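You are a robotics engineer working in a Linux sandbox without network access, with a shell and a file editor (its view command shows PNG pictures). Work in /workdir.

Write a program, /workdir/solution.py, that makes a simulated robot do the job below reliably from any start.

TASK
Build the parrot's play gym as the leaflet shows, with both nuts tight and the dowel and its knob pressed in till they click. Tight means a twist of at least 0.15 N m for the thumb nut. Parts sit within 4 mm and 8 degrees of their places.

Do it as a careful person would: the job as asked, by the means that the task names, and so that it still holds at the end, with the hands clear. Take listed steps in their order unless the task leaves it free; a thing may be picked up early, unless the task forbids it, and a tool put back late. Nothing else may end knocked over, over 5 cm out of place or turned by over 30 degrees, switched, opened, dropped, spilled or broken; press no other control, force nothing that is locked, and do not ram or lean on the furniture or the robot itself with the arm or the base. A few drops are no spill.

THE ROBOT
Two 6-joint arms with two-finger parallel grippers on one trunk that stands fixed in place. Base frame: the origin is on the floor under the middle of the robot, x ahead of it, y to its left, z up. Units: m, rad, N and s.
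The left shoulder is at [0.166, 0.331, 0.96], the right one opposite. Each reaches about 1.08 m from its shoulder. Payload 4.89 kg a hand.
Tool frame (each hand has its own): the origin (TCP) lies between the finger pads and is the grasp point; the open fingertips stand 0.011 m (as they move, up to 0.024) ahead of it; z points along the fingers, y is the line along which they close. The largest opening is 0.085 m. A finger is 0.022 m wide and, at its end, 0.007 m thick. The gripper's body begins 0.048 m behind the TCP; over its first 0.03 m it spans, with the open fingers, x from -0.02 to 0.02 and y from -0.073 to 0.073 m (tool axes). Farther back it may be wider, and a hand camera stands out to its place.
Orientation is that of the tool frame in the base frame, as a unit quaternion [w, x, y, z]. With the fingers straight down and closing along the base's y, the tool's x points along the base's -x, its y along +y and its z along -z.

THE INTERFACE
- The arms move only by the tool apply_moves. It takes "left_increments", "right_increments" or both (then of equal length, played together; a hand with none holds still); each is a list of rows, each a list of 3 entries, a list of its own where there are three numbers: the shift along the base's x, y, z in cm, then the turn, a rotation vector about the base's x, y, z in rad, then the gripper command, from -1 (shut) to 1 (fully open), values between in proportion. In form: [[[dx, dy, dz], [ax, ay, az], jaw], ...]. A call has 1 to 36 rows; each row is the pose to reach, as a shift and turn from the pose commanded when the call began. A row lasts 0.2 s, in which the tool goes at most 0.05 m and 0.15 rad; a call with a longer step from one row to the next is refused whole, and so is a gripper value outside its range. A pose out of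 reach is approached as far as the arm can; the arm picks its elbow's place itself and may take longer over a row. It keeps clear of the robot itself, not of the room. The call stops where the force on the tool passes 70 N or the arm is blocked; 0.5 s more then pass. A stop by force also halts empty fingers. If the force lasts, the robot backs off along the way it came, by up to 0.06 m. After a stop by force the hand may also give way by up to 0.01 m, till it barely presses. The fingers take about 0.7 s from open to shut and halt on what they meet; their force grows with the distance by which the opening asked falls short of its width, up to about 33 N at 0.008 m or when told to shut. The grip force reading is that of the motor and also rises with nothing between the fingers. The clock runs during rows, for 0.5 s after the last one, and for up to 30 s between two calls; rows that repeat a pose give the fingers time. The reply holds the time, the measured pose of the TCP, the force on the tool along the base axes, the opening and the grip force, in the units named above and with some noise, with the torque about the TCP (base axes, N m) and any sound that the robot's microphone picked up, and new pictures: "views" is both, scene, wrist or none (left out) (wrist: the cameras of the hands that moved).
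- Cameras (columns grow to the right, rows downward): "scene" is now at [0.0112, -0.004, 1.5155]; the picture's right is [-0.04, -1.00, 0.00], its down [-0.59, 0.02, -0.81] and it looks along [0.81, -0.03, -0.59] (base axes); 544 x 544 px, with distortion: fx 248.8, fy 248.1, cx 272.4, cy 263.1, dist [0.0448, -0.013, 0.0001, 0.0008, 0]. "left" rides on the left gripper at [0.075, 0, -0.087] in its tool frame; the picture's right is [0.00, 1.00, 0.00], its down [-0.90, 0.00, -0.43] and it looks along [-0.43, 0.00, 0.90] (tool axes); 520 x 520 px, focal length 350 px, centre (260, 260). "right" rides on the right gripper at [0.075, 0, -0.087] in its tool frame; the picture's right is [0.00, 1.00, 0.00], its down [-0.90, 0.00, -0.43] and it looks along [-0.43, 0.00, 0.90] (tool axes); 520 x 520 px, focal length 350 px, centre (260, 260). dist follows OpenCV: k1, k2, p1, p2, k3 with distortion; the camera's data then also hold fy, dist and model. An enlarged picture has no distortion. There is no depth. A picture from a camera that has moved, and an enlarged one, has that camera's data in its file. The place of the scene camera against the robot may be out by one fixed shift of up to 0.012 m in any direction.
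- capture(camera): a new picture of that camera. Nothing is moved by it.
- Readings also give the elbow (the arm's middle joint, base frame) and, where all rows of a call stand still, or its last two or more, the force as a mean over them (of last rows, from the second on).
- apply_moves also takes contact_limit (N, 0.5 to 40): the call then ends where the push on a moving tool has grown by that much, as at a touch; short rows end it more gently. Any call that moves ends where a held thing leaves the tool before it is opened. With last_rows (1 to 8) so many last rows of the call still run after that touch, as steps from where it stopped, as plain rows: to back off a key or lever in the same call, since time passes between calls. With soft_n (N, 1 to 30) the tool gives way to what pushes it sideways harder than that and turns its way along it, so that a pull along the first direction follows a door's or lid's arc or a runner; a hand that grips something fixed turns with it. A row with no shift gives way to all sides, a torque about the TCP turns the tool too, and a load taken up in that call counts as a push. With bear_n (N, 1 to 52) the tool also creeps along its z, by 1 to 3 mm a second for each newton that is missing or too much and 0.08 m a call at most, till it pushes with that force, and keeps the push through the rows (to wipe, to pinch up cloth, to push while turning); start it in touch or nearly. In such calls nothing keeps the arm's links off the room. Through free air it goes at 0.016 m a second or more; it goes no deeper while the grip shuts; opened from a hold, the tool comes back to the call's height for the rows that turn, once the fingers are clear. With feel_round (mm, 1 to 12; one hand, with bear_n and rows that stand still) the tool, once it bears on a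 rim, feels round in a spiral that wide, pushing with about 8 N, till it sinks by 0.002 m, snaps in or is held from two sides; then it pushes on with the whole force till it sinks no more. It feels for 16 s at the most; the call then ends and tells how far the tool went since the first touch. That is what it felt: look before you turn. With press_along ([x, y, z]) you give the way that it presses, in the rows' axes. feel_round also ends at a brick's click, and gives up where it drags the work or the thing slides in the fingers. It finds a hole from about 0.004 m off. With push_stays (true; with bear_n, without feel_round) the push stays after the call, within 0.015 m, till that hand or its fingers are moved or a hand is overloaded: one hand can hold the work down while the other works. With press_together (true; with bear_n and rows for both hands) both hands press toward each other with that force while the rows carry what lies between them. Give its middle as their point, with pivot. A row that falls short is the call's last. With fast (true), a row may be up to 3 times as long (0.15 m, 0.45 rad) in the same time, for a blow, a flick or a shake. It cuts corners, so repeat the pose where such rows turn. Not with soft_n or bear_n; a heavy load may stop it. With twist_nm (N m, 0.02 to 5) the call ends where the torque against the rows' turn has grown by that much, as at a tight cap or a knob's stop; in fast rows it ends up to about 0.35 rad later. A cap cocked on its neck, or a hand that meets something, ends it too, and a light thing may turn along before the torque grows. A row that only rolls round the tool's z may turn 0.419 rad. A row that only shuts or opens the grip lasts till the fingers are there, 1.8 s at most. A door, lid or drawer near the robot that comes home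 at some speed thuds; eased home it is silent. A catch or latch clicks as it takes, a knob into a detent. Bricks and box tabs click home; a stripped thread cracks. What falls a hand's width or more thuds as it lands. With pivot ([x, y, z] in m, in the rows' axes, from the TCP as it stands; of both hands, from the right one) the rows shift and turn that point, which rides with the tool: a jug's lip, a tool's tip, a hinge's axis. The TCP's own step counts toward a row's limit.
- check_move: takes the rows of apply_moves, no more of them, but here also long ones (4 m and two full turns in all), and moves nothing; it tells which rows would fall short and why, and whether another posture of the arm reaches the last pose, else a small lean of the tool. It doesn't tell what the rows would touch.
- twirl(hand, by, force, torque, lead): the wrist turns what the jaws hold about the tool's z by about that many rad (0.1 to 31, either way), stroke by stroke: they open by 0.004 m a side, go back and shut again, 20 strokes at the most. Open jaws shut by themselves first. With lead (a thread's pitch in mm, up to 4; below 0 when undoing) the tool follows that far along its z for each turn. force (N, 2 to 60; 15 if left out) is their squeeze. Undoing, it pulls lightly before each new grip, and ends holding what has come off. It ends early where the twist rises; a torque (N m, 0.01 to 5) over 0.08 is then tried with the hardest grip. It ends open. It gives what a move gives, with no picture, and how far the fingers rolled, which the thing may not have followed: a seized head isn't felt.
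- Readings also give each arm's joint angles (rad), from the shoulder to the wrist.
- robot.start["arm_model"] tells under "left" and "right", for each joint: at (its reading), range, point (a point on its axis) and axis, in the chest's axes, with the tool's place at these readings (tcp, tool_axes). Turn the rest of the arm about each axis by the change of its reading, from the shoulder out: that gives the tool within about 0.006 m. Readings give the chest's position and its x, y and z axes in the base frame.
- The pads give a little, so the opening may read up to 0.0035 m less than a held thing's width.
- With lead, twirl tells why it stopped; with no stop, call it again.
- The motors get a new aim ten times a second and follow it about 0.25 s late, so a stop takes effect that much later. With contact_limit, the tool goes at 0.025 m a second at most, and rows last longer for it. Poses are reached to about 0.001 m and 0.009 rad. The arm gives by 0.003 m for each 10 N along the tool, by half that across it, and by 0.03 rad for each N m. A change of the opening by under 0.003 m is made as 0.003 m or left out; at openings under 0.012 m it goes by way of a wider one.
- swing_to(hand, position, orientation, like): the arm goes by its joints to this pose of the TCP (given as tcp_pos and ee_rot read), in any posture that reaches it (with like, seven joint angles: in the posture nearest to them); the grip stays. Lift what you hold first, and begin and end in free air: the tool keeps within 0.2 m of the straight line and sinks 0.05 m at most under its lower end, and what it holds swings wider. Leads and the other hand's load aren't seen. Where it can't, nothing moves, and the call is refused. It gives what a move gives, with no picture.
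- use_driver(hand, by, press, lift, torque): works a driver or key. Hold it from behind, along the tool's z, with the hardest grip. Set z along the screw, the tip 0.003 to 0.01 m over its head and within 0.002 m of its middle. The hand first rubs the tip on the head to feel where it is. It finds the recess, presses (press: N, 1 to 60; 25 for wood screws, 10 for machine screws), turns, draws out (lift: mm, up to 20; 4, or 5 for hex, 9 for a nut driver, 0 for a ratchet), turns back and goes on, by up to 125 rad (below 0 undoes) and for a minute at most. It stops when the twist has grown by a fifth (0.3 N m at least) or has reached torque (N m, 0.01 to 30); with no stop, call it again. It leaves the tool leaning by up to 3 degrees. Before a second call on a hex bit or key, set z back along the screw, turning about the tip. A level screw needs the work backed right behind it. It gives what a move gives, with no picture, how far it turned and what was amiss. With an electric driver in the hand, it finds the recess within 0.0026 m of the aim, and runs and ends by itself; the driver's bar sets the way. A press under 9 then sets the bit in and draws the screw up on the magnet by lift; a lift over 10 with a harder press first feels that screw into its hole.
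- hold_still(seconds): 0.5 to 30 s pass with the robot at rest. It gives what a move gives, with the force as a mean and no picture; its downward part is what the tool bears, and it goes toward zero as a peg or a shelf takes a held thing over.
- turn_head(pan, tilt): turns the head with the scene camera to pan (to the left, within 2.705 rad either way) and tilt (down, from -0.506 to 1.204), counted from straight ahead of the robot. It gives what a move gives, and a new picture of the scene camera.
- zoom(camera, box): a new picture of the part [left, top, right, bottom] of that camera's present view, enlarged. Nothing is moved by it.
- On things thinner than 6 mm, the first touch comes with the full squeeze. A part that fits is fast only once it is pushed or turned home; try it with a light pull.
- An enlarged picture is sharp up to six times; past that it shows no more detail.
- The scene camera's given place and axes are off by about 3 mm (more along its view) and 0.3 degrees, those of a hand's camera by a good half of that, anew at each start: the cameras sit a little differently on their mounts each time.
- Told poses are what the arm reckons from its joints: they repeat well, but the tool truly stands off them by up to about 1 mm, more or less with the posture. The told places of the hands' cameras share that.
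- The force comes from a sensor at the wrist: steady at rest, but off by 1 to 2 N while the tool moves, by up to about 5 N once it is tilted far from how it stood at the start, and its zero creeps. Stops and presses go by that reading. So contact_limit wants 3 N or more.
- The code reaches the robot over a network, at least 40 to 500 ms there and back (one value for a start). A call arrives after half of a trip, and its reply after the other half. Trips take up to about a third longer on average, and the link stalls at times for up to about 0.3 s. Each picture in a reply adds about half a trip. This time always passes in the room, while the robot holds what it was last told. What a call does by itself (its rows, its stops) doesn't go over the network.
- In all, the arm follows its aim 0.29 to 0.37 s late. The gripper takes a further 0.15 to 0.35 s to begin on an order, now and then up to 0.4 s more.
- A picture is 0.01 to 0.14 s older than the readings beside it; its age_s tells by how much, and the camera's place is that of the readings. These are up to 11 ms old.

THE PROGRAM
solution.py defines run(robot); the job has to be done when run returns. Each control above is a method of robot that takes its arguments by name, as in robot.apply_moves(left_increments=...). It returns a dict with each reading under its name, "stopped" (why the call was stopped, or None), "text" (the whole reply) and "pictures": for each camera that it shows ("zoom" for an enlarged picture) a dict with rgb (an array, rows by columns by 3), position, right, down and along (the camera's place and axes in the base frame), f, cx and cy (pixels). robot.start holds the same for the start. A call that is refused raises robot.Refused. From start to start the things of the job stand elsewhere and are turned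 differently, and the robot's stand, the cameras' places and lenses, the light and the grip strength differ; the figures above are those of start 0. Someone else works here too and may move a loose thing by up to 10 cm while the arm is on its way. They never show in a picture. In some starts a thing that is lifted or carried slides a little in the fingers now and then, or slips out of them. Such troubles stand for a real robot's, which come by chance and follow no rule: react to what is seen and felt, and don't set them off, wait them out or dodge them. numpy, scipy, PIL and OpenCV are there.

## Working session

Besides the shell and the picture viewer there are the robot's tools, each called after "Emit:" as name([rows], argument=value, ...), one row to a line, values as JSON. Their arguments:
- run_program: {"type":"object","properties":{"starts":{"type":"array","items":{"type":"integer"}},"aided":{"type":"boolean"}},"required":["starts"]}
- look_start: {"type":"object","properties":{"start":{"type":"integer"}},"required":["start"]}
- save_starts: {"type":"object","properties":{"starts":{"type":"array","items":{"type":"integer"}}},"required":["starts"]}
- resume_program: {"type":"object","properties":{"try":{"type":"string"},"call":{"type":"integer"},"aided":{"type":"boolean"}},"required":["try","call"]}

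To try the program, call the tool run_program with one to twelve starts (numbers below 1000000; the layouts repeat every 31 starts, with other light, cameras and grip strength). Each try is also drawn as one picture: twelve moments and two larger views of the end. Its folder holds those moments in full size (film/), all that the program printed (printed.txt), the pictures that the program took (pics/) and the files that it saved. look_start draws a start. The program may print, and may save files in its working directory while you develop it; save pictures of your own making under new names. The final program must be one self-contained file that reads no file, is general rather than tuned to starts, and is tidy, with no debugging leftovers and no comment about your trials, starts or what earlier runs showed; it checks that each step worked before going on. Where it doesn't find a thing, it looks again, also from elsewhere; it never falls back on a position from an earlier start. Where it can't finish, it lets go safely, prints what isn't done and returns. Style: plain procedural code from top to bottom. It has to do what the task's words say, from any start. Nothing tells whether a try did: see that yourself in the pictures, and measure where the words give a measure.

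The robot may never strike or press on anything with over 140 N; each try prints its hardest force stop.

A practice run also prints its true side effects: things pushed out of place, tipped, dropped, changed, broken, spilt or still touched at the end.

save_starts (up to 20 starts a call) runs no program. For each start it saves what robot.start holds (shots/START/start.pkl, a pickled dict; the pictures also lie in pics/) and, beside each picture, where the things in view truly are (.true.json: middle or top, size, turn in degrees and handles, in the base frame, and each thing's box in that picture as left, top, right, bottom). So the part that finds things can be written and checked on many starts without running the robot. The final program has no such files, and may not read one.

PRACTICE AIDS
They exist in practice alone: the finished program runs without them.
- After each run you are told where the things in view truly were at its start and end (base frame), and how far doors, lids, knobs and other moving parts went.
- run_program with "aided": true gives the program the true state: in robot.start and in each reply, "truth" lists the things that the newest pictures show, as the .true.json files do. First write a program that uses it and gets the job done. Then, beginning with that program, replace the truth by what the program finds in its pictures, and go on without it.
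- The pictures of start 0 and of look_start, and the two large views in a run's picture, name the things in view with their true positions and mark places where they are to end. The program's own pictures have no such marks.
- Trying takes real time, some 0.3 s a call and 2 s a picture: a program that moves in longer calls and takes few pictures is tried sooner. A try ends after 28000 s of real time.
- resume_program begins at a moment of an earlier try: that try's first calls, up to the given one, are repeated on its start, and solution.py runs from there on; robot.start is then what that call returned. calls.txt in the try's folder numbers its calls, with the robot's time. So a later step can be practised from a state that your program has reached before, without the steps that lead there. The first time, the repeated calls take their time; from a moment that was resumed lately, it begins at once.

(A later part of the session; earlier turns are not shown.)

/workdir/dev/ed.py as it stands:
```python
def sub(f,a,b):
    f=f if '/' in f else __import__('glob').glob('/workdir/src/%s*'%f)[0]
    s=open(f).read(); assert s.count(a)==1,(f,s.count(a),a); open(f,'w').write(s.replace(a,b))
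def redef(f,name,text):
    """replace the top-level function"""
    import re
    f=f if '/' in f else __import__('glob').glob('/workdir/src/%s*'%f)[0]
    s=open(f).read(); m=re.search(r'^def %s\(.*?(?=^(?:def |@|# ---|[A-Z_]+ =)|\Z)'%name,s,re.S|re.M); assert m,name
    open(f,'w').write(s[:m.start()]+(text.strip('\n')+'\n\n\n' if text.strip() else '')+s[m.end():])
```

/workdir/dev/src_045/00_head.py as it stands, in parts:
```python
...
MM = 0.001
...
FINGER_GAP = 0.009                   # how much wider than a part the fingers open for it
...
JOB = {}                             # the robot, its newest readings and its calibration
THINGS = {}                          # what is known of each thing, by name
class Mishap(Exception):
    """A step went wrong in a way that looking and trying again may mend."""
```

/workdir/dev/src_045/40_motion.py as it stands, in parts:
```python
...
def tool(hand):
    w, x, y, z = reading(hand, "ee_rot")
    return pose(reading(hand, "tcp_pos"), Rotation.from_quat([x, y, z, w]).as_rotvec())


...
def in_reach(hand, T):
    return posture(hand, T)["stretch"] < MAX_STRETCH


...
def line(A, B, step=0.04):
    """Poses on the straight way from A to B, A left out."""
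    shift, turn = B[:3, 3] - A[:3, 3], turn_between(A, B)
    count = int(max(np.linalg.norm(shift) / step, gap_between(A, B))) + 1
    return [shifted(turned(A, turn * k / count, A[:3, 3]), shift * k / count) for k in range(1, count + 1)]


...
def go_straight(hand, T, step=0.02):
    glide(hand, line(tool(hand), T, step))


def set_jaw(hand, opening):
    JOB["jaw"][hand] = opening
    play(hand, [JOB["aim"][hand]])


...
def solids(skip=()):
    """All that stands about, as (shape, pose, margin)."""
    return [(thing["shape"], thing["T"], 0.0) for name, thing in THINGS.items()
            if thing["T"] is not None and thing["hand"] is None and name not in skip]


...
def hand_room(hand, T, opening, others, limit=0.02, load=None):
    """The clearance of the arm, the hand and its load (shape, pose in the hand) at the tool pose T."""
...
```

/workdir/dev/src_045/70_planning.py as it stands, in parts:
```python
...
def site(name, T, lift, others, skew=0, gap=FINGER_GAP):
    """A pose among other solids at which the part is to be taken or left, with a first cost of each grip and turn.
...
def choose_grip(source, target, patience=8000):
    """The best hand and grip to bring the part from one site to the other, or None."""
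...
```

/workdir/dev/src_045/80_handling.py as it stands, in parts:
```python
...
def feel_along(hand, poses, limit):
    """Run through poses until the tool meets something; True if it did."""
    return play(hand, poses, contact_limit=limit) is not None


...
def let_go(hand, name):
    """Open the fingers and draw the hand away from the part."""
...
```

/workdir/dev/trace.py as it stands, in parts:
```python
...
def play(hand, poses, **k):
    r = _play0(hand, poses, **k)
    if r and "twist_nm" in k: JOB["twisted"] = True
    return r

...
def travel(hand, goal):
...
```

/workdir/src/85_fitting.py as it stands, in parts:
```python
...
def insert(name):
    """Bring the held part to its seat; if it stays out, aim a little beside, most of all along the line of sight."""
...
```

```bash
cd /workdir; python - <<'EOF'
import sys; sys.path.insert(0,'dev')
from ed import *
redef('85','nudge','''
def nudge(name, change, lowest=0.0):
    """Take a part of the tower where it stands, no lower than a height over the table, move it a little and let go."""
    thing, others = THINGS[name], solids([name, "dowel"])
    place = site(name, thing["T"], 0.0, others)
    for hand, costs in place["costs"].items():
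        costs[(place["at"][..., 2, 3] < JOB["table"] + lowest) | ~in_reach(hand, change @ place["at"])] = np.inf
    for _ in range(100):
        plan = choose_grip(place, place)
        if plan is None:
            break
        hand, at, opening = plan["hand"], plan["take"], plan["width"] + FINGER_GAP
        way = line(at, change @ at, MM)
        if all(hand_room(hand, T, opening, others, MM) >= MM for T in way):
            travel(hand, plan["hover"])
            set_jaw(hand, opening)
            if feel_along(hand, line(tool(hand), at, 0.005) + [at], 7):
                go_straight(hand, plan["hover"], 0.012)
            else:
                set_jaw(hand, 0.0)
                play(hand, way + way[-1:] * 2)
                thing.update(T=THINGS["base"]["T"] @ thing["seat"], width=plan["width"])
                let_go(hand, name)
            return
        place["costs"][hand][np.abs(place["at"] - at).max((2, 3)) < 0.1] = np.inf
    raise Mishap(f"there is no grip for setting the {name} right")
''')
EOF
sed -n 88,125p dev/trace.py; cat dev/t_lean.py
```

```text
_call0 = call
def call(action, **k):
    r = _call0(action, **k)
    if r.get("truth"): JOB["truth"] = r["truth"]["things"] if isinstance(r["truth"], dict) else r["truth"]
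    extra = [l for l in r.get("text", "").split("\n") if not l.startswith(("left_", "right_", "time_s", "chest", "head pan", "taken", "left joints", "right joints", "truth")) and "as much as was asked" not in l and l != r.get("stopped")]
    if extra and action not in ("capture", "zoom", "turn_head"): _say("  text:", " / ".join(extra)[:300])
    if r.get("stopped") and "asked" not in r["stopped"]: _say("  STOP", r["stopped"])
    return r
def _begin(robot):
    """Set up, from a checkpoint if the config names one; True if resumed."""
    robot = _Rec(robot)
    if not _CFG.get("load"):
        _set_up0(robot); return False
    things, job, n = _pk.load(open(_CFG["load"], "rb"))
    THINGS.clear(); THINGS.update(things); JOB.clear(); JOB.update(job)
    for t in THINGS.values():
        if t["kind"] in shapes(): t["shape"] = shapes()[t["kind"]]
    JOB.setdefault("clicked", False); JOB.setdefault("free force", {})
    for name, kind_name, colour, seat, mates, entry in leaflet_steps():
        THINGS[name].update(seat=pose((seat + BASE_TOP * Z) * MM), mates=mates, entry=entry * MM, stop=STOPS.get(kind_name, 0) * MM)
    JOB.update(robot=robot, n0=n + job.get("n0", 0), reading=robot.start)
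    if "left_tcp_pos" not in robot.start: call("hold_still", seconds=0.5)
    return True
_set_up0 = set_up

def _sj(r, s, hand, opening):
    if s is not None: _say("  twist drop %.2f" % (s - reading(hand, "wrist_torque")[2]))
_wrap("set_jaw", _sj, lambda hand, opening: reading(hand, "wrist_torque")[2] if JOB.pop("twisted", None) and opening > 0 else None)
_play0 = play
def play(hand, poses, **k):
    r = _play0(hand, poses, **k)
    if r and "twist_nm" in k: JOB["twisted"] = True
    return r

# ---- faults on purpose, to practise the recovery
_travel0 = travel
def travel(hand, goal):
    name = held_by(hand)
_fih = fit_in_hand
def fit_in_hand(view, name):
    _fih(view, name)
    t = THINGS[name]
    if name == "dowel" and not JOB.get("bent"):
        JOB["bent"] = True
        JOB["err"] = pose((0, 0, -0.015)) @ pose(turn=t["T"][:3, :3].T @ view["tool"][:3, 1] * np.radians(_CFG["bend"])) @ pose((0, 0, 0.015))
        t["T"] = t["T"] @ JOB["err"]; t["in_hand"] = inverse(view["tool"]) @ t["T"]
def press_dowel(hand): press_home(hand, (16,))
def true_up(name):
    t = THINGS[name]
    see_lean(name)
    for over in (0.0, 0.002, 0.004):
        top, home = apply(t["T"], (0, 0, 0.108)), apply(seat_pose(name), (0, 0, 0.108))
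        way = unit((home - top) * [1, 1, 0]); yaw = np.degrees(np.arctan2(way[1], way[0])) - 90
        hand, T = min([(h, pointing(top + Z * 0.012, yaw + k, p)) for h in HANDS for k in (0, 180) for p in (0, 10, -10, 20, -20)], key=lambda p: pose_costs(*p, 0.04))
        JOB["jaw"][hand] = 0.022
        travel(hand, shifted(T, Z * 0.04)); go_straight(hand, T, 0.01); set_jaw(hand, 0.0)
        F0 = reading(hand, "wrist_force"); _say("gripped", _force(hand), "way", way)
        d = np.linalg.norm(home - top) + over
        for k in np.arange(1, 5) / 4:
            play(hand, [shifted(T, way * d * k)] * 3); _say(" push %.1f" % (1000 * d * k), "dF %.1f" % ((reading(hand, "wrist_force") - F0) @ way), _d(T, tool(hand)))
        set_jaw(hand, 0.022); go_straight(hand, shifted(tool(hand), Z * 0.04), 0.01)
        if see_lean(name) < 0.0012: break
def fetch_early(name): pass
for _n in _CFG.get("skip", []): pass
```

```bash
cd /workdir; ls; ls dev; ls runs | tail -20; cat dev/cfg.json 2>/dev/null; diff -r src dev/src_045
```

```text
dev
pics
runs
shots
solution.py
src
start0
a.png
a.py
b.png
b1.py
b2.py
b3.py
b4.py
b5.py
b6.py
b7.py
b8.py
b9.py
build.py
cal1.pkl
calviews.py
cases
cfg.json
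col1.py
col2.py
d1.py
d2.py
d3.py
drop.py
dry.py
dry2.py
e1.py
e2.py
e3.py
e4.py
e5.py
ed.py
endcheck.py
endpic.py
ev_hand.py
ev_survey.py
fing.py
g.py
g1.py
g2.py
geofit.py
geofit2.py
grab.py
head.py
jumps.py
leaf.pkl
lib0.py
m1.png
m1.py
m2.py
mem.py
mont.py
n1.py
n2.py
n2b.py
n3.py
n4.py
n5.py
o1.txt
o2.txt
p1.py
p2.py
p3.py
p4.py
p5.py
p6.py
pic.py
plain_038.py
plain_043.py
q1.py
q2.py
q3.py
rec.py
replay.py
s1.py
s2.py
s3.py
s4.py
s5.py
s6.py
s7.py
s8.py
seatmap.py
shadow.py
showfail.py
side_cases.pkl
src_016
src_018
src_020
src_022
src_024
src_025
src_026
src_027
src_028
src_031
src_034
src_036
src_041
src_045
stat_in.py
t1.py
t2.py
t_aim.py
t_base.py
t_base2.py
t_base3.py
t_board.py
t_drag.py
t_hand.py
t_lean.py
t_mate.py
t_mate2.py
t_nut.py
t_roll.py
t_route.py
t_sight.py
t_steps.py
t_surv2.py
t_survey.py
t_x.py
tint.py
top.py
tr.sh
trace.py
truth.py
unused.py
wall.py
why.py
x.py
x26.py
042_start140
042_start141
042_start142
042_start143
043_start144
043_start145
043_start146
043_start24
043_start25
043_start26
043_start27
043_start28
043_start29
043_start30
044_start28
044_start59
045_start121
045_start28
045_start59
045_start90
{}
diff -r src/85_fitting.py dev/src_045/85_fitting.py
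197,223d196
< def nudge(name, change, lowest=0.0):
<     """Take a part of the tower where it stands, no lower than a height over the table, move it a little and let go."""
<     thing, others = THINGS[name], solids([name, "dowel"])
<     place = site(name, thing["T"], 0.0, others)
<     for hand, costs in place["costs"].items():
<         costs[(place["at"][..., 2, 3] < JOB["table"] + lowest) | ~in_reach(hand, change @ place["at"])] = np.inf
<     for _ in range(100):
<         plan = choose_grip(place, place)
<         if plan is None:
<             break
<         hand, at, opening = plan["hand"], plan["take"], plan["width"] + FINGER_GAP
<         way = line(at, change @ at, MM)
<         if all(hand_room(hand, T, opening, others, MM) >= MM for T in way):
<             travel(hand, plan["hover"])
<             set_jaw(hand, opening)
<             if feel_along(hand, line(tool(hand), at, 0.005) + [at], 7):
<                 go_straight(hand, plan["hover"], 0.012)
<             else:
<                 set_jaw(hand, 0.0)
<                 play(hand, way + way[-1:] * 2)
<                 thing.update(T=THINGS["base"]["T"] @ thing["seat"], width=plan["width"])
<                 let_go(hand, name)
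<             return
<         place["costs"][hand][np.abs(place["at"] - at).max((2, 3)) < 0.1] = np.inf
<     raise Mishap(f"there is no grip for setting the {name} right")
< 
< 
225a199
>     thing = THINGS[name]
230,244c204,218
<         nudge(name, pose(-off), 0.135)
< 
< 
< def square_up(name):
<     """Turn the top chew square to the base again if it has spun on the dowel; True if it had to be turned."""
<     thing = THINGS[name]
<     for count in range(3):
<         seat = seat_pose(name)
<         view = look_at(apply(seat, thing["shape"]["skin"]))
<         T, score = likeliest([likeness(name, seat @ spin(Z, yaw), view) for yaw in range(-42, 45, 6) if view])
<         if score < SURE or abs(turn_between(T, seat)[2]) < np.radians(5):
<             return count > 0
<         thing["T"] = T
<         nudge(name, turned(np.eye(4), turn_between(T, seat), T[:3, 3]))
<     return True
---
>         place = site(name, thing["T"], 0.0, solids([name, "dowel"]))
>         for costs in place["costs"].values():
>             costs[place["at"][..., 2, 3] < THINGS["base"]["T"][2, 3] + 0.135] = np.inf
>         plan = choose_grip(place, place)
>         if plan is None:
>             raise Mishap(f"there is no grip for setting the {name} upright")
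>         hand, at, opening = plan["hand"], plan["take"], plan["width"] + FINGER_GAP
>         travel(hand, plan["hover"])
>         set_jaw(hand, opening)
>         if not feel_along(hand, line(tool(hand), at, 0.005) + [at], 7):
>             set_jaw(hand, 0.0)
>             play(hand, line(at, shifted(at, -off), MM) + [shifted(at, -off)] * 2)
>             set_jaw(hand, opening)
>             thing["T"] = THINGS["base"]["T"] @ thing["seat"]
>         go_straight(hand, shifted(plan["hover"], -off), 0.012)
diff -r src/90_job.py dev/src_045/90_job.py
70,71d69
<     if thing["kind"] == "knob" and attempt(square_up, ORDER[ORDER.index(name) - 1]):
<         attempt(true_up, name)
```

```bash
cd /workdir; cat dev/trace.py; cat dev/t_steps.py; cat dev/rec.py; cat dev/build.py
```

```text
import json as _js
_CFG = _js.load(open("/workdir/dev/cfg.json")) if "_CFG" not in globals() else _CFG
_LOG = None
def _say(*a):
    global _LOG
    line = "[%d %.0fs] " % (JOB["robot"].n + JOB.get("n0", 0), JOB["reading"]["time_s"]) + " ".join(str(x) for x in a)
    if type(JOB["robot"]._r).__name__ == "Replay":
        print(line); return
    if _LOG is None:
        _LOG = open("trace.txt", "w"); open("cfg_used.json", "w").write(_js.dumps(_CFG))
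    _LOG.write(line + "\n"); _LOG.flush()
def _d(A, B):
    """B against A: shift mm, turn deg"""
    return "d(%.1f %.1f %.1f | %.1f %.1f %.1f)" % (*((B[:3, 3] - A[:3, 3]) * 1000), *np.degrees(turn_between(A, B)))
def _desc(hand, T):
    f = T[:3, 2]
    return "t%.0f a%.0f %s s%.3f" % (np.degrees(np.arccos(min(1, -f[2]))), np.degrees(np.arctan2(f[1], f[0])), 'over' if T[2, 0] > 0.05 else 'undr', posture(hand, T)['stretch'])
def _wrap(name, after, before=None):
    if name not in globals(): return
    f = globals()[name]
    def g(*a, **k):
        s = before(*a, **k) if before else None
        try:
            r = f(*a, **k)
        except Mishap as e:
            if not getattr(e, "told", False):
                e.told = True; _say("MISHAP in", name, e)
            raise
        if after: after(r, s, *a, **k)
        return r
    globals()[name] = g
def _save(tag):
    if type(JOB["robot"]._r).__name__ == "Replay": return
    _os.makedirs("ck", exist_ok=True)
    _pk.dump((THINGS, {k: v for k, v in JOB.items() if k not in ("robot", "reading")}, JOB["robot"].n), open("ck/%d.pkl" % (JOB["robot"].n + JOB.get("n0", 0)), "wb"))
    _say("== checkpoint", tag)
def _plan(p, s, name, *a, **k):
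    _say("plan", name, None if p is None else "%s c%.1f %s -> %s %s grip %s (%.0fs)" % (p["hand"], p["cost"], _desc(p["hand"], p["take"]), _desc(p["hand"], p["leave"]), "" if p["final"] else "STAGE" + _p(p["target"]["T"]), ((inverse(p["target"]["T"]) @ p["leave"])[:3, 3] * 1000).round(), _tm.process_time() - s))
_wrap("plan_move", lambda p, s, *a, **k: JOB.get("quiet") or _plan(p, s, *a, **k), lambda *a, **k: _tm.process_time())
_wrap("fetch_early", lambda p, s, name: JOB.pop("quiet"), lambda name: JOB.update(quiet=True))
_wrap("take", None, lambda name, plan: JOB.get("quiet") and _plan(plan, _tm.process_time(), "EARLY " + name))
_wrap("plan_askew", lambda p, s, name: _say("plan ASKEW", name, p and p["source"]["gap"]))
_wrap("plan_clearing", lambda p, s, name: _say("plan CLEARING", name, p and p["source"]["name"]))
_wrap("see_top", lambda r, s, name: _say(" top off", name, (1000 * r).round(1)))
_wrap("has_moved", lambda r, s, name, tiles: r and _say(" has moved", name, _true(name)))
_wrap("thread_on", lambda r, s, hand, name: _say(" threaded", r, "calls", JOB["robot"].n - s, _force(hand), "short %.1f of %.1f" % (1000 * short_of_seat(name), 1000 * THINGS[name]["entry"])), lambda *a: JOB["robot"].n)
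_wrap("sight", lambda r, s, view, name: _say(" sight", name, r, _d(s, THINGS[name]["T"]), _true(name)), lambda view, name: THINGS[name]["T"])
_NM = {'base': 'play gym base', 'post': 'perch post', 'perch': 'long perch', 'side': 'ladder side', 'cup': 'feed cup', 'nut': 'thumb nut'}
def _true(name):
    """believed less true (aided tries)"""
    t = THINGS[name]
    if not JOB.get("truth") or t["T"] is None: return ""
    c = [u for u in JOB["truth"] if u["name"] == _NM.get(t["kind"]) or (t["kind"] not in _NM and (t["colour"] in u["name"] or t["kind"] in ("dowel", "knob")) and (t["kind"] in u["name"] or t["kind"] == "hexagon"))]
    if not c: return "true?"
    m = apply(t["T"], t["shape"]["middle"])
    u = min(c, key=lambda u: np.linalg.norm(m - u["centre"]))
    return "ERR(%.1f %.1f %.1f t%s)" % (*((m - u["centre"]) * 1000), u["tilt"])
_LAST = {}
_wrap("likeliest", lambda r, s, fits: _LAST.update(fits=fits))
_wrap("likeness", lambda r, s, name, *a, **k: _LAST.setdefault("like", []).append((name, *r)))
_wrap("fit_in_hand", lambda r, s, view, name: _say(" in hand", " ".join("%.2f" % f[1] for f in _LAST["fits"]), _d(s, THINGS[name]["T"]), _true(name)), lambda view, name: view["tool"] @ THINGS[name]["in_hand"])
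_wrap("fit_base", lambda r, s, *a: (not r or gap_between(s, THINGS["base"]["T"]) > 0.02) and _say(" base", r, _d(s, THINGS["base"]["T"]), _true("base")), lambda *a: THINGS["base"]["T"])
_wrap("fit_mate", lambda r, s, view, name, *a, **k: (gap_between(s, THINGS[name]["T"]) > 0.07 or name == 'dowel' and s is not THINGS[name]['T']) and _say(" mate", name, _d(s, THINGS[name]["T"]), "lean %.2f" % lean(THINGS[name]["T"])), lambda view, name, *a, **k: THINGS[name]["T"])
def _force(hand): return "F%s T%s o%.1f" % (reading(hand, "wrist_force").round(1), reading(hand, "wrist_torque").round(2), reading(hand, "opening") * 1000)
_wrap("lower", lambda r, s, hand, name, *a: _say(" lower short %.1f" % (r * 1000), "dF", (reading(hand, "wrist_force") - s).round(1), "stopped" if JOB["reading"]["stopped"] else "-"), lambda hand, *a: reading(hand, "wrist_force"))
_wrap("take", lambda r, s, name, plan: _say(" take", r, _force(plan["hand"])))
def _insp(r, s, view, name):
    fits = [f[1:] for f in _LAST["like"]]
    T, sc = max(fits, key=lambda f: f[1] + 0.05 * (f is fits[0]))
    _say(" inspect", name, r, "%.2f (rival %.2f)" % (sc, max([0] + [f[1] for f in fits if abs(f[0][2, 3] - T[2, 3]) > 0.002])), _d(seat_pose(name), T), _true(name))
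_wrap("inspect", _insp, lambda *a: _LAST.update(like=[]))
def _m(name, T): return "None" if T is None else "(%.0f %.0f %.0f y%.0f l%.0f)" % (*(apply(T, THINGS[name]["shape"]["middle"]) * 1000), heading(T), lean(T))
_wrap("confirm", lambda r, s, name, guesses, first: _say(" confirm", first["camera"], [_m(name, T) for T in guesses], "->", _m(name, r[0]), "%.2f" % r[1], "all", ["%.2f" % f[1] for f in _LAST["fits"]][:6], "own", _LAST.get("own")))
_wrap("own_outline", lambda r, s, *a: _LAST.update(own=int(max(r, -1) * 1000)))
_wrap("take_stock", lambda r, s, *a: _say(" stock"), lambda *a: _LAST.update(like=[]))
_wrap("plan_drag", lambda p, s, name: _say("plan DRAG", name, _m(name, THINGS[name]["T"]), p and (p[0], _desc(p[0], p[1]), _p(p[1]), (1000 * p[2]).round()), "%.0fs" % (_tm.process_time() - s)), lambda *a: _tm.process_time())
_wrap("plan_shift", lambda p, s, name, *a: _plan(p, s, "SHIFT " + name), lambda *a: _tm.process_time())
_wrap("learn_cameras", lambda r, s, *a: _say("cameras", r, _true("base")))
_wrap("bear_down", lambda r, s, hand, force, *a, **k: _say(" bear", force, k, _d(s, tool(hand)), _force(hand), "short %.1f" % (1000 * short_of_seat(held_by(hand))) if held_by(hand) else ""), lambda hand, *a, **k: tool(hand))
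_wrap("tighten", lambda r, s, hand, name: _say(" tight", r, "after %d calls" % (JOB["robot"].n - s), _force(hand), "short %.1f" % (1000 * short_of_seat(name))), lambda *a: JOB["robot"].n)
_wrap("locate", lambda r, s, name, *a: _say(" locate", name, r, _m(name, THINGS[name]["T"]), THINGS[name]["on"], _true(name)))
_wrap("locate_board", lambda r, s, name: _say(" locate board", name, _p(THINGS[name]["T"]), _true(name)))
_wrap("slide_base", lambda r, s, c: s is not THINGS["base"]["T"] and _say(" drawn near", _d(s, THINGS["base"]["T"]), _true("base"), "%.3f" % remoteness(THINGS["base"]["T"])), lambda c: THINGS["base"]["T"])
_wrap("feel_along", lambda r, s, hand, poses, limit: limit == 25 and _say(" drag", r, _force(hand)))
_wrap("build_in", None, lambda name: _save(name))
_wrap("take_stock", None, lambda *a: any(t["T"] is None or t["doubt"] for t in THINGS.values()) and _save("stock"))
for _n in ("advance", "travel", "glide", "play", "insert", "lay_down", "line_up", "make_fast", "fetch", "put_aside"): _wrap(_n, None)
_call0 = call
def call(action, **k):
    r = _call0(action, **k)
    if r.get("truth"): JOB["truth"] = r["truth"]["things"] if isinstance(r["truth"], dict) else r["truth"]
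    extra = [l for l in r.get("text", "").split("\n") if not l.startswith(("left_", "right_", "time_s", "chest", "head pan", "taken", "left joints", "right joints", "truth")) and "as much as was asked" not in l and l != r.get("stopped")]
    if extra and action not in ("capture", "zoom", "turn_head"): _say("  text:", " / ".join(extra)[:300])
    if r.get("stopped") and "asked" not in r["stopped"]: _say("  STOP", r["stopped"])
    return r
def _begin(robot):
    """Set up, from a checkpoint if the config names one; True if resumed."""
    robot = _Rec(robot)
    if not _CFG.get("load"):
        _set_up0(robot); return False
    things, job, n = _pk.load(open(_CFG["load"], "rb"))
    THINGS.clear(); THINGS.update(things); JOB.clear(); JOB.update(job)
    for t in THINGS.values():
        if t["kind"] in shapes(): t["shape"] = shapes()[t["kind"]]
    JOB.setdefault("clicked", False); JOB.setdefault("free force", {})
    for name, kind_name, colour, seat, mates, entry in leaflet_steps():
        THINGS[name].update(seat=pose((seat + BASE_TOP * Z) * MM), mates=mates, entry=entry * MM, stop=STOPS.get(kind_name, 0) * MM)
    JOB.update(robot=robot, n0=n + job.get("n0", 0), reading=robot.start)
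    if "left_tcp_pos" not in robot.start: call("hold_still", seconds=0.5)
    return True
_set_up0 = set_up

def _sj(r, s, hand, opening):
    if s is not None: _say("  twist drop %.2f" % (s - reading(hand, "wrist_torque")[2]))
_wrap("set_jaw", _sj, lambda hand, opening: reading(hand, "wrist_torque")[2] if JOB.pop("twisted", None) and opening > 0 else None)
_play0 = play
def play(hand, poses, **k):
    r = _play0(hand, poses, **k)
    if r and "twist_nm" in k: JOB["twisted"] = True
    return r

# ---- faults on purpose, to practise the recovery
_travel0 = travel
def travel(hand, goal):
    name = held_by(hand)
    if name is None or not _CFG.get("drop") or goal is PARKED[hand] or THINGS[name].get("dropped"): return _travel0(hand, goal)
    rng = JOB.setdefault("rng", np.random.default_rng([_CFG.get("seed", 0), int(abs(JOB["robot"].start["left_tcp_pos"][0]) * 1e4)]))
    THINGS[name]["dropped"] = True
    if rng.random() > _CFG["drop"].get(THINGS[name]["kind"], _CFG["drop"].get("*", 0)): return _travel0(hand, goal)
    park(other(hand))
    poses = route(hand, goal)
    if poses is None: return _travel0(hand, goal)
    k = int(rng.integers(0, max(1, min(len(poses), 33) - 2)))
    aim = tool(hand); wide = float(np.clip(2 * (THINGS[name]["width"] + 0.012) / FULL_OPENING - 1, -1, 1))
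    part = (poses + poses[-1:] * 4)[:k + 4]
    rows = [[(100 * (T[:3, 3] - aim[:3, 3])).tolist(), turn_between(aim, T).tolist(), -1.0 if i < k else wide] for i, T in enumerate(part)]
    call("apply_moves", **{hand + "_increments": rows[:36]})
    JOB["aim"][hand] = tool(hand)
    _say("DROP", name, "row %d of %d" % (k, len(poses)), _m(name, tool(hand) @ THINGS[name]["in_hand"]))
    set_jaw(hand, 0.0)
    return _travel0(hand, goal)

def attempt(step, *a):
    try:
        return step(*a)
    except Mishap as e:
        print(e)
    except Exception:
        if type(JOB["robot"]._r).__name__ == "Replay": raise
        print("CRASH", _tb.format_exc()[-700:]); _say("CRASH", _tb.format_exc()[-1500:])
_run0, _build_in0 = run, build_in
def set_up(robot): _set_up0(robot)
_GROUPS = [ORDER[:5], ORDER[5:11], ORDER[11:18], ORDER[18:19], ORDER[19:]]
def build_in(name):
    if name == _CFG.get("until"): return False
    if name in _CFG.get("skip", []):
        ORDER.remove(name); return True
    if _build_in0(name): return True
    _say("GAVE UP", name); _save(name); print("gave up", name)
    if not _CFG.get("drop"): return False
    if THINGS[name]["hand"]: put_aside(name)
    group = next(g for g in _GROUPS if name in g)
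    for n in group[group.index(name):]:
        if n in ORDER: ORDER.remove(n)
    return True
def run(robot):
    try:
        _run0(_Rec(robot))
    except Exception:
        print(_tb.format_exc()[-600:])
globals().update(_CFG.get("set", {}))

_fetch0 = fetch
def fetch(name):
    th = THINGS[name]
    if _CFG.get("forcedrag") and th.get("dropped") and th["T"] is not None and not th["on"] and not th.get("dragged"):
        th["dragged"] = True
        JOB["anyway"] = True
        try: done = drag(name)
        finally: JOB["anyway"] = False
        if done:
            take_stock(); return False
    return _fetch0(name)
_elbow0 = elbow_room
def elbow_room(points, others):
    if JOB.get("anyway") and not JOB.get("anyway2"):
        JOB["anyway2"] = True; return _elbow0(points, others) - 0.012
    return _elbow0(points, others)
_wrap("plan_drag", lambda *a: JOB.update(anyway2=False))
_wrap("play", lambda r, s, hand, poses, **k: k.get("bear_n") == 7 and _say(" dragged", _d(s, tool(hand)), _force(hand)), lambda hand, *a, **k: tool(hand))

_work_in0 = work_in
def work_in(hand, name, goal):
    th = THINGS[name]; off = _CFG.get("offset", {}).get(th["kind"])
    if off is None or th.get("set off"): return _work_in0(hand, name, goal)
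    th["set off"] = True
    off = np.array(off) * MM * (-1 if "left" in name else 1)
    _say("OFFSET", name, off)
    return _work_in0(hand, name, lambda h: shifted(goal(h), off))
import pickle as _pk, time as _tm, traceback as _tb, os as _os
np.set_printoptions(precision=4, suppress=True, linewidth=170)
class _Rec:
    """Records every call so that a try can be replayed offline."""
    def __init__(self, robot):
        self._r = robot; self.start = robot.start; self.Refused = robot.Refused; self.n = 0
        self._f = None if type(robot).__name__ == "Replay" else open("log.pkl", "wb")
        self._put(("start", {}, robot.start))
    def _put(self, item):
        if self._f:
            a, k, r = item
            if isinstance(r, dict) and r.get("pictures"):
                r = dict(r, pictures={c: dict(p, rgb=cv2.imencode(".png", p["rgb"])[1].tobytes()) for c, p in r["pictures"].items()})
            _pk.dump((a, k, r), self._f); self._f.flush()
    def __getattr__(self, action):
        def f(**k):
            try:
                r = getattr(self._r, action)(**k)
            except self.Refused as e:
                self._put((action, k, "REFUSED " + str(e))); raise
            self.n += 1
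            self._put((action, k, r)); return r
        return f
def _p(T):
    return "None" if T is None else "(%.1f %.1f %.1f y%.1f l%.1f)" % (*(T[:3, 3] * 1000), heading(T), lean(T))
"""build.py [dev file ...] : writes solution.py from src/, with dev files appended."""
import glob, sys
text = "".join(open(f).read() for f in sorted(glob.glob('/workdir/src/*.py'))).rstrip() + "\n"
for f in sys.argv[1:]:
    text += "\n\n" + open(f).read()
open('/workdir/solution.py', 'w').write(text)
compile(text, 'solution.py', 'exec')
print(text.count("\n"), "lines")
```

```bash
cd /workdir; cat src/85_fitting.py; cat src/90_job.py
```

```text
# ---------------------------------------------------------------- building in

def short_of_seat(name):
    return THINGS[name]["T"][2, 3] - seat_pose(name)[2, 3]


def bear_down(hand, force, **options):
    """Push straight down with this force."""
    play(hand, [JOB["aim"][hand]] * 7, bear_n=force, press_along=[0, 0, -1], **options)


def ease_off(hand):
    """Take the push off again: the arm's aim has crept on beyond the tool while it pushed."""
    for _ in range(5):
        push = reading(hand, "wrist_force")[2] - JOB["free force"][hand]
        if push > 14:
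            bear_down(hand, 6)
        elif push > 2:
            play(hand, [shifted(JOB["aim"][hand], Z * push * 0.5 * MM)] * 2)
    JOB["aim"][hand] = tool(hand)


def drag(name):
    """Press on a loose part with the shut fingertips and draw it into the open; False if that can't be done."""
    thing, plan = THINGS[name], None if THINGS[name]["on"] else plan_drag(name)
    if plan is None:
        return False
    hand, at, shift = plan
    set_jaw(hand, 0.0)
    travel(hand, shifted(at, Z * LIFT_OFF))
    thing["doubt"] = True
    if feel_along(hand, line(tool(hand), shifted(at, -0.012 * Z), 0.002), 4):
        at = tool(hand)
        play(hand, [at] * 3 + line(at, shifted(at, shift), 0.004), bear_n=7, press_along=[0, 0, -1])
        ease_off(hand)
        thing["T"] = shifted(thing["T"], shift)
    go_straight(hand, shifted(tool(hand), Z * LIFT_OFF), 0.005)
    return True


def press_home(hand, forces):
    """Push down ever harder until a click is heard."""
    for force in forces:
        if not JOB["clicked"]:
            bear_down(hand, force)
    ease_off(hand)


def press_top(name):
    """Press on the part's top with the shut fingertips, held as upright as the reach allows."""
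    thing, others = THINGS[name], solids([name, *THINGS[name]["mates"]])
    top = apply(thing["T"], thing["shape"]["high"] * Z)
    poses = [(hand, pointing(top, yaw, pitch) @ pose(-Z * reach_of_tips(0.0)))
             for hand in HANDS for yaw in range(-180, 180, 15) for pitch in range(0, 35, 4)]
    for hand, T in sorted(poses, key=lambda pair: pose_costs(*pair, LIFT_OFF) + 40 * pair[1][2, 2]):
        pressed = shifted(T, -0.012 * Z)
        if pose_costs(hand, T, LIFT_OFF) < np.inf and hand_room(hand, pressed, 0.0, others, 0.004) >= 0.004:
            set_jaw(hand, 0.0)
            travel(hand, shifted(T, Z * LIFT_OFF))
            feel_along(hand, line(tool(hand), shifted(T, -0.01 * Z), 0.002), 5)
            press_home(hand, (25, 40, 52))
            go_straight(hand, shifted(T, Z * LIFT_OFF))
            return


def swing_limits(hand, name, T, opening):
    """How far (rad) the tool can swing about the nut's axis from the pose T, clockwise and back."""
    others, axis, limits = solids([name]), THINGS[name]["T"][:3, 3], []
    for way in (-1, 1):
        angle = 0.0
        while angle < 2.0:
            U = turned(T, way * (angle + 0.06) * Z, axis)
            if (posture(hand, U)["stretch"] > MAX_STRETCH - 0.008
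                    or hand_room(hand, U, opening, others, 2 * MM) < LEAST_ROOM):
                break
            angle += 0.06
        limits.append(way * angle)
    return limits


def arc(T, axis, start, end, step=0.12):
    return [turned(T, angle * Z, axis) for angle in np.linspace(start, end, int(abs(end - start) / step) + 2)[1:]]


def tighten(hand, name):
    """Run the held nut down its stud, stroke by stroke, until it bears a twist; False if it never does."""
    thing, opening = THINGS[name], THINGS[name]["width"] + FINGER_GAP
    axis, T = thing["T"][:3, 3], tool(hand)
    grip = shifted(T, -Z * max(0.0, short_of_seat(name) - 2 * MM))
    end, start = swing_limits(hand, name, grip, opening)
    angle, turns = 0.0, 0.0
    for _ in range(int(25 * 2 * np.pi / (start - end)) if start - end > 0.3 else 0):
        stopped = play(hand, arc(T, axis, angle, end), twist_nm=NUT_TWIST)
        reached = turn_between(T, tool(hand))[2]
        if stopped:
            reached -= 0.1
            play(hand, arc(T, axis, reached + 0.1, reached, 0.03) + [turned(T, reached * Z, axis)] * 2)
        twist = reading(hand, "wrist_torque")[2]
        turns += (angle - reached) / (2 * np.pi)
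        height = seat_pose(name, max(0.0, thing["stop"] - turns * MM))[2, 3]
        thing.update(hand=None, on="base", T=pose([*axis[:2], height]))
        set_jaw(hand, opening)
        if stopped and twist - reading(hand, "wrist_torque")[2] > NUT_TWIST - 0.03:
            return True
        if turns > 10:
            break
        T, angle = grip, start
        glide(hand, arc(T, axis, reached, start))
        set_jaw(hand, 0.0)
        thing.update(hand=hand, in_hand=inverse(tool(hand)) @ thing["T"])
        check_hold(hand)
    return False


def thread_on(hand, name):
    """Find the dowel's tip with the held part's bore, trying round about if need be; False if it isn't found."""
    thing = THINGS[name]
    heights = thing["entry"] - np.arange(-3 * MM, min(12 * MM, thing["entry"] - thing["stop"]), 1.3 * MM)
    for offset in [0 * X, *lathe([(3 * MM, 0)], 6), *lathe([(6 * MM, 0)], 12)]:
        poses = [seat_pose(name, height, offset) @ inverse(thing["in_hand"]) for height in heights]
        if feel_along(hand, line(tool(hand), poses[0], 0.003) + poses, 5):
            bear_down(hand, 8)
            ease_off(hand)
        if short_of_seat(name) < thing["entry"] - 4 * MM:
            return True
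        go_straight(hand, shifted(tool(hand), Z * 0.005))
    return False


def work_in(hand, name, goal):
    """Lower the lined-up part to its goal, feeling for the way in if it is held up; False if it stays out."""
    thing = THINGS[name]
    enough, top, threaded = thing["stop"] + 1.5 * MM, thing["entry"] + HOVER, "dowel" in thing["mates"]
    if threaded:
        if not thread_on(hand, name):
            return False
        top = short_of_seat(name)
    lower(hand, name, goal, top, thing["entry"], 5)
    before = np.inf
    while enough < short_of_seat(name) < before - 2 * MM:
        before = short_of_seat(name)
        bear_down(hand, 10)
    if short_of_seat(name) > enough and not threaded and thing["kind"] != "nut":
        bear_down(hand, 12, feel_round=4)
    ease_off(hand)
    beside_stud = thing["kind"] == "nut" and short_of_seat(name) < 0
    return short_of_seat(name) < max(enough, thing["entry"] - 7.5 * MM) and not beside_stud


def press_dowel(hand):
    """Press the held dowel home; hard only if the fingers have room to slide down to its collar."""
    thing, T = THINGS["dowel"], tool(hand)
    fingertips = apply(T, hand_shapes(in_mm(thing["width"]))[0]["cloud"])[:, 2].min()
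    low = shifted(T, Z * (seat_pose("dowel")[2, 3] + 0.004 - fingertips))
    backed = in_reach(hand, low) and hand_room(hand, low, thing["width"], solids(), LEAST_ROOM) >= LEAST_ROOM
    press_home(hand, (18, 30, 42, 52) if backed else (16,))


def insert(name):
    """Bring the held part to its seat; if it stays out, aim a little beside, most of all along the line of sight."""
    thing, hand = THINGS[name], THINGS[name]["hand"]
    JOB["clicked"], top = False, thing["entry"] + HOVER
    ahead = unit(np.cross(Z, (seat_pose(name) @ inverse(thing["in_hand"]))[:3, 1]))
    offsets = 2.3 * MM * np.array([0 * X, ahead, -ahead, np.cross(Z, ahead), np.cross(ahead, Z), 2 * ahead, -2 * ahead])
    for offset in offsets[:1] if "dowel" in thing["mates"] else offsets:
        goal = functools.partial(seat_pose, name, offset=offset)
        line_up(hand, name, goal, top, True)
        if work_in(hand, name, goal):
            return
        if feel_along(hand, line(tool(hand), shifted(tool(hand), Z * max(0.0, top - short_of_seat(name))), 0.004), 18):
            return
    raise Mishap(f"the {name} does not go in")


def make_fast(name):
    """Tighten or press home the part that is at its seat, if it is of that kind, and let go of it."""
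    thing, hand = THINGS[name], THINGS[name]["hand"]
    if thing["kind"] == "nut":
        if hand is None:
            thing["T"], seat = seat_pose(name, max(0.0, short_of_seat(name))), dict(seat_site(name), lift=0.0)
            plan = choose_grip(seat, seat)
            if not (plan and take(name, plan)):
                raise Mishap(f"there is no grip for turning the {name}")
            hand = plan["hand"]
        thing["fast"] = tighten(hand, name)
    if hand:
        if thing["kind"] == "dowel":
            press_dowel(hand)
        thing.update(T=seat_pose(name, max(0.0, short_of_seat(name))), on="base")
        let_go(hand, name)
    if thing["kind"] in ("dowel", "knob"):
        if not JOB["clicked"]:
            press_top(name)
        thing["fast"] = JOB["clicked"]


def nudge(name, change, lowest=0.0):
    """Take a part of the tower where it stands, no lower than a height over the table, move it a little and let go."""
    thing, others = THINGS[name], solids([name, "dowel"])
    place = site(name, thing["T"], 0.0, others)
    for hand, costs in place["costs"].items():
        costs[(place["at"][..., 2, 3] < JOB["table"] + lowest) | ~in_reach(hand, change @ place["at"])] = np.inf
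    for _ in range(100):
        plan = choose_grip(place, place)
        if plan is None:
            break
        hand, at, opening = plan["hand"], plan["take"], plan["width"] + FINGER_GAP
        way = line(at, change @ at, MM)
        if all(hand_room(hand, T, opening, others, MM) >= MM for T in way):
            travel(hand, plan["hover"])
            set_jaw(hand, opening)
            if feel_along(hand, line(tool(hand), at, 0.005) + [at], 7):
                go_straight(hand, plan["hover"], 0.012)
            else:
                set_jaw(hand, 0.0)
                play(hand, way + way[-1:] * 2)
                thing.update(T=THINGS["base"]["T"] @ thing["seat"], width=plan["width"])
                let_go(hand, name)
            return
        place["costs"][hand][np.abs(place["at"] - at).max((2, 3)) < 0.1] = np.inf
    raise Mishap(f"there is no grip for setting the {name} right")


def true_up(name):
    """Take the dowel by its top or by its knob and set it upright, for it can lean in its hole."""
    for _ in range(3):
        off = see_top(name)
        if np.linalg.norm(off) < 0.002:
            return
        nudge(name, pose(-off), 0.135)


def square_up(name):
    """Turn the top chew square to the base again if it has spun on the dowel; True if it had to be turned."""
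    thing = THINGS[name]
    for count in range(3):
        seat = seat_pose(name)
        view = look_at(apply(seat, thing["shape"]["skin"]))
        T, score = likeliest([likeness(name, seat @ spin(Z, yaw), view) for yaw in range(-42, 45, 6) if view])
        if score < SURE or abs(turn_between(T, seat)[2]) < np.radians(5):
            return count > 0
        thing["T"] = T
        nudge(name, turned(np.eye(4), turn_between(T, seat), T[:3, 3]))
    return True


# ---------------------------------------------------------------- the job

def fetch(name):
    """Pick the part up with a grip that takes it to its seat, or else bring it nearer to that; True if it is held."""
    thing = THINGS[name]
    if thing["T"] is None:
        raise Mishap(f"the {name} is nowhere to be seen")
    plan = (plan_move(name, solids([name])) or plan_shift(name, source_site(name, solids([name])))
            or plan_askew(name) or plan_clearing(name))
    if plan:
        carry_out(plan)
    elif not slide_base(lambda T: -room(thing["shape"], thing["T"], [(shapes()["base"], T, 0.0)], 0.03)):
        if not drag(name):
            for part in [name, *loose_near(name, 0.05)]:
                THINGS[part]["doubt"] = not THINGS[part]["on"]
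            raise Mishap(f"there is no grip for the {name}")
        take_stock()
    return thing["hand"] is not None


def seated(name):
    """Whether the part is in its seat, and wants no more than to be made fast."""
    thing = THINGS[name]
    return (thing["on"] == "base" and short_of_seat(name) < thing["stop"] + 0.0028
            and (thing["stop"] > 0 or np.linalg.norm(turn_between(thing["T"], seat_pose(name))) < np.radians(6)))


def check_seat(name):
    """Make sure that the part is at home: by its click if it has one, else by looking."""
    thing = THINGS[name]
    if thing["kind"] in ("dowel", "knob") and thing["fast"]:
        thing["T"] = seat_pose(name)
        return
    seat = seat_pose(name)
    at_hand = [hand for hand in HANDS if gap_between(tool(hand), PARKED[hand]) > 0.5
               and telling(name, seat, unit((seat - lens(hand)["T"])[:3, 3]))]
    if not (at_hand and inspect(look(at_hand[0]), name)):
        view = look_at(apply(seat, thing["shape"]["skin"]), functools.partial(telling, name, seat))
        if not (view and inspect(view, name)):
            thing["fast"] = False
            raise Mishap(f"the {name} is not at home in its seat")
    if thing["stop"] > 0 and not thing["fast"]:
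        raise Mishap(f"the {name} is not fast")


def advance(name, mishaps):
    """Bring the part one stage nearer to being built in; True once it is seen to be."""
    thing = THINGS[name]
    empty_hands(but=name)
    if thing["hand"]:
        seat = seat_site(name)
        plan = choose_grip(seat, seat)
        if not (plan and mishaps % 2) and put_aside(name):
            thing["doubt"] = True
        elif not plan:
            set_down_as_held(name)
        if not thing["hand"]:
            take_stock()
            return False
        regard_as(name, plan)
    elif not seated(name) and not fetch(name):
        return False
    if thing["hand"]:
        insert(name)
    if thing["hand"] or not thing["fast"]:
        make_fast(name)
    check_seat(name)
    if thing["kind"] in ("dowel", "knob"):
        attempt(true_up, name)
    if thing["kind"] == "knob" and attempt(square_up, ORDER[ORDER.index(name) - 1]):
        attempt(true_up, name)
    return True


def fetch_early(name):
    """Bring a loose part nearer now if the parts that go in before it would bar the way to it."""
    thing = THINGS[name]
    for _ in range(6):
        try:
            empty_hands()
            if thing["on"] or thing["T"] is None:
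                return
            later = plan_move(name, foreseen(name, meanwhile=False))
            if later and later["cost"] < AWKWARD:
                return
            plan = plan_move(name, solids([name]), straight=False)
            if not later:
                plan = plan or plan_askew(name) or plan_clearing(name)
            if not plan or later and plan["cost"] + 2 > later["cost"]:
                return
            if carry_out(plan) and plan["source"]["name"] == name:
                return
        except Mishap as mishap:
            print(mishap)
            attempt(take_stock)


def build_in(name):
    """Keep at a part until it is built in; False if mishaps keep that from it."""
    thing, mishaps = THINGS[name], 0
    for _ in range(20):
        thing["done"] = attempt(advance, name, mishaps)
        if thing["done"]:
            return True
        if thing["done"] is None:
            mishaps += 3 if thing["sought"] else 1
            if mishaps > 7:
                break
            thing["sought"] = False
            attempt(take_stock)
    return False


def draw_base_near():
    if remoteness(THINGS["base"]["T"]) > LONG_REACH:
        slide_base(remoteness)


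def build():
    survey()
    attempt(draw_base_near)
    for name in ORDER:
        attempt(fetch_early, name)
    for _ in range(len(ORDER) + 8):
        attempt(take_stock, True)
        attempt(draw_base_near)
        undone = [name for name in ORDER if not THINGS[name]["done"]]
        if not undone or not build_in(undone[0]):
            return


def clear_away():
    """Lay down what is still held and take the hands out of the way."""
    for hand in HANDS:
        for lay in (put_aside, set_down_as_held):
            if held_by(hand):
                attempt(lay, held_by(hand))
        attempt(park, hand)


def attempt(step, *arguments):
    """What the step returns; if it goes wrong in whatever way, that is told and None is returned."""
    try:
        return step(*arguments)
    except Exception as trouble:
        print(trouble)
        return None


def run(robot):
    set_up(robot)
    attempt(build)
    clear_away()
    undone = [name for name in ORDER if not THINGS[name]["done"]]
    print("Not built in: " + ", ".join(undone) if undone else "The play gym is built.")
```

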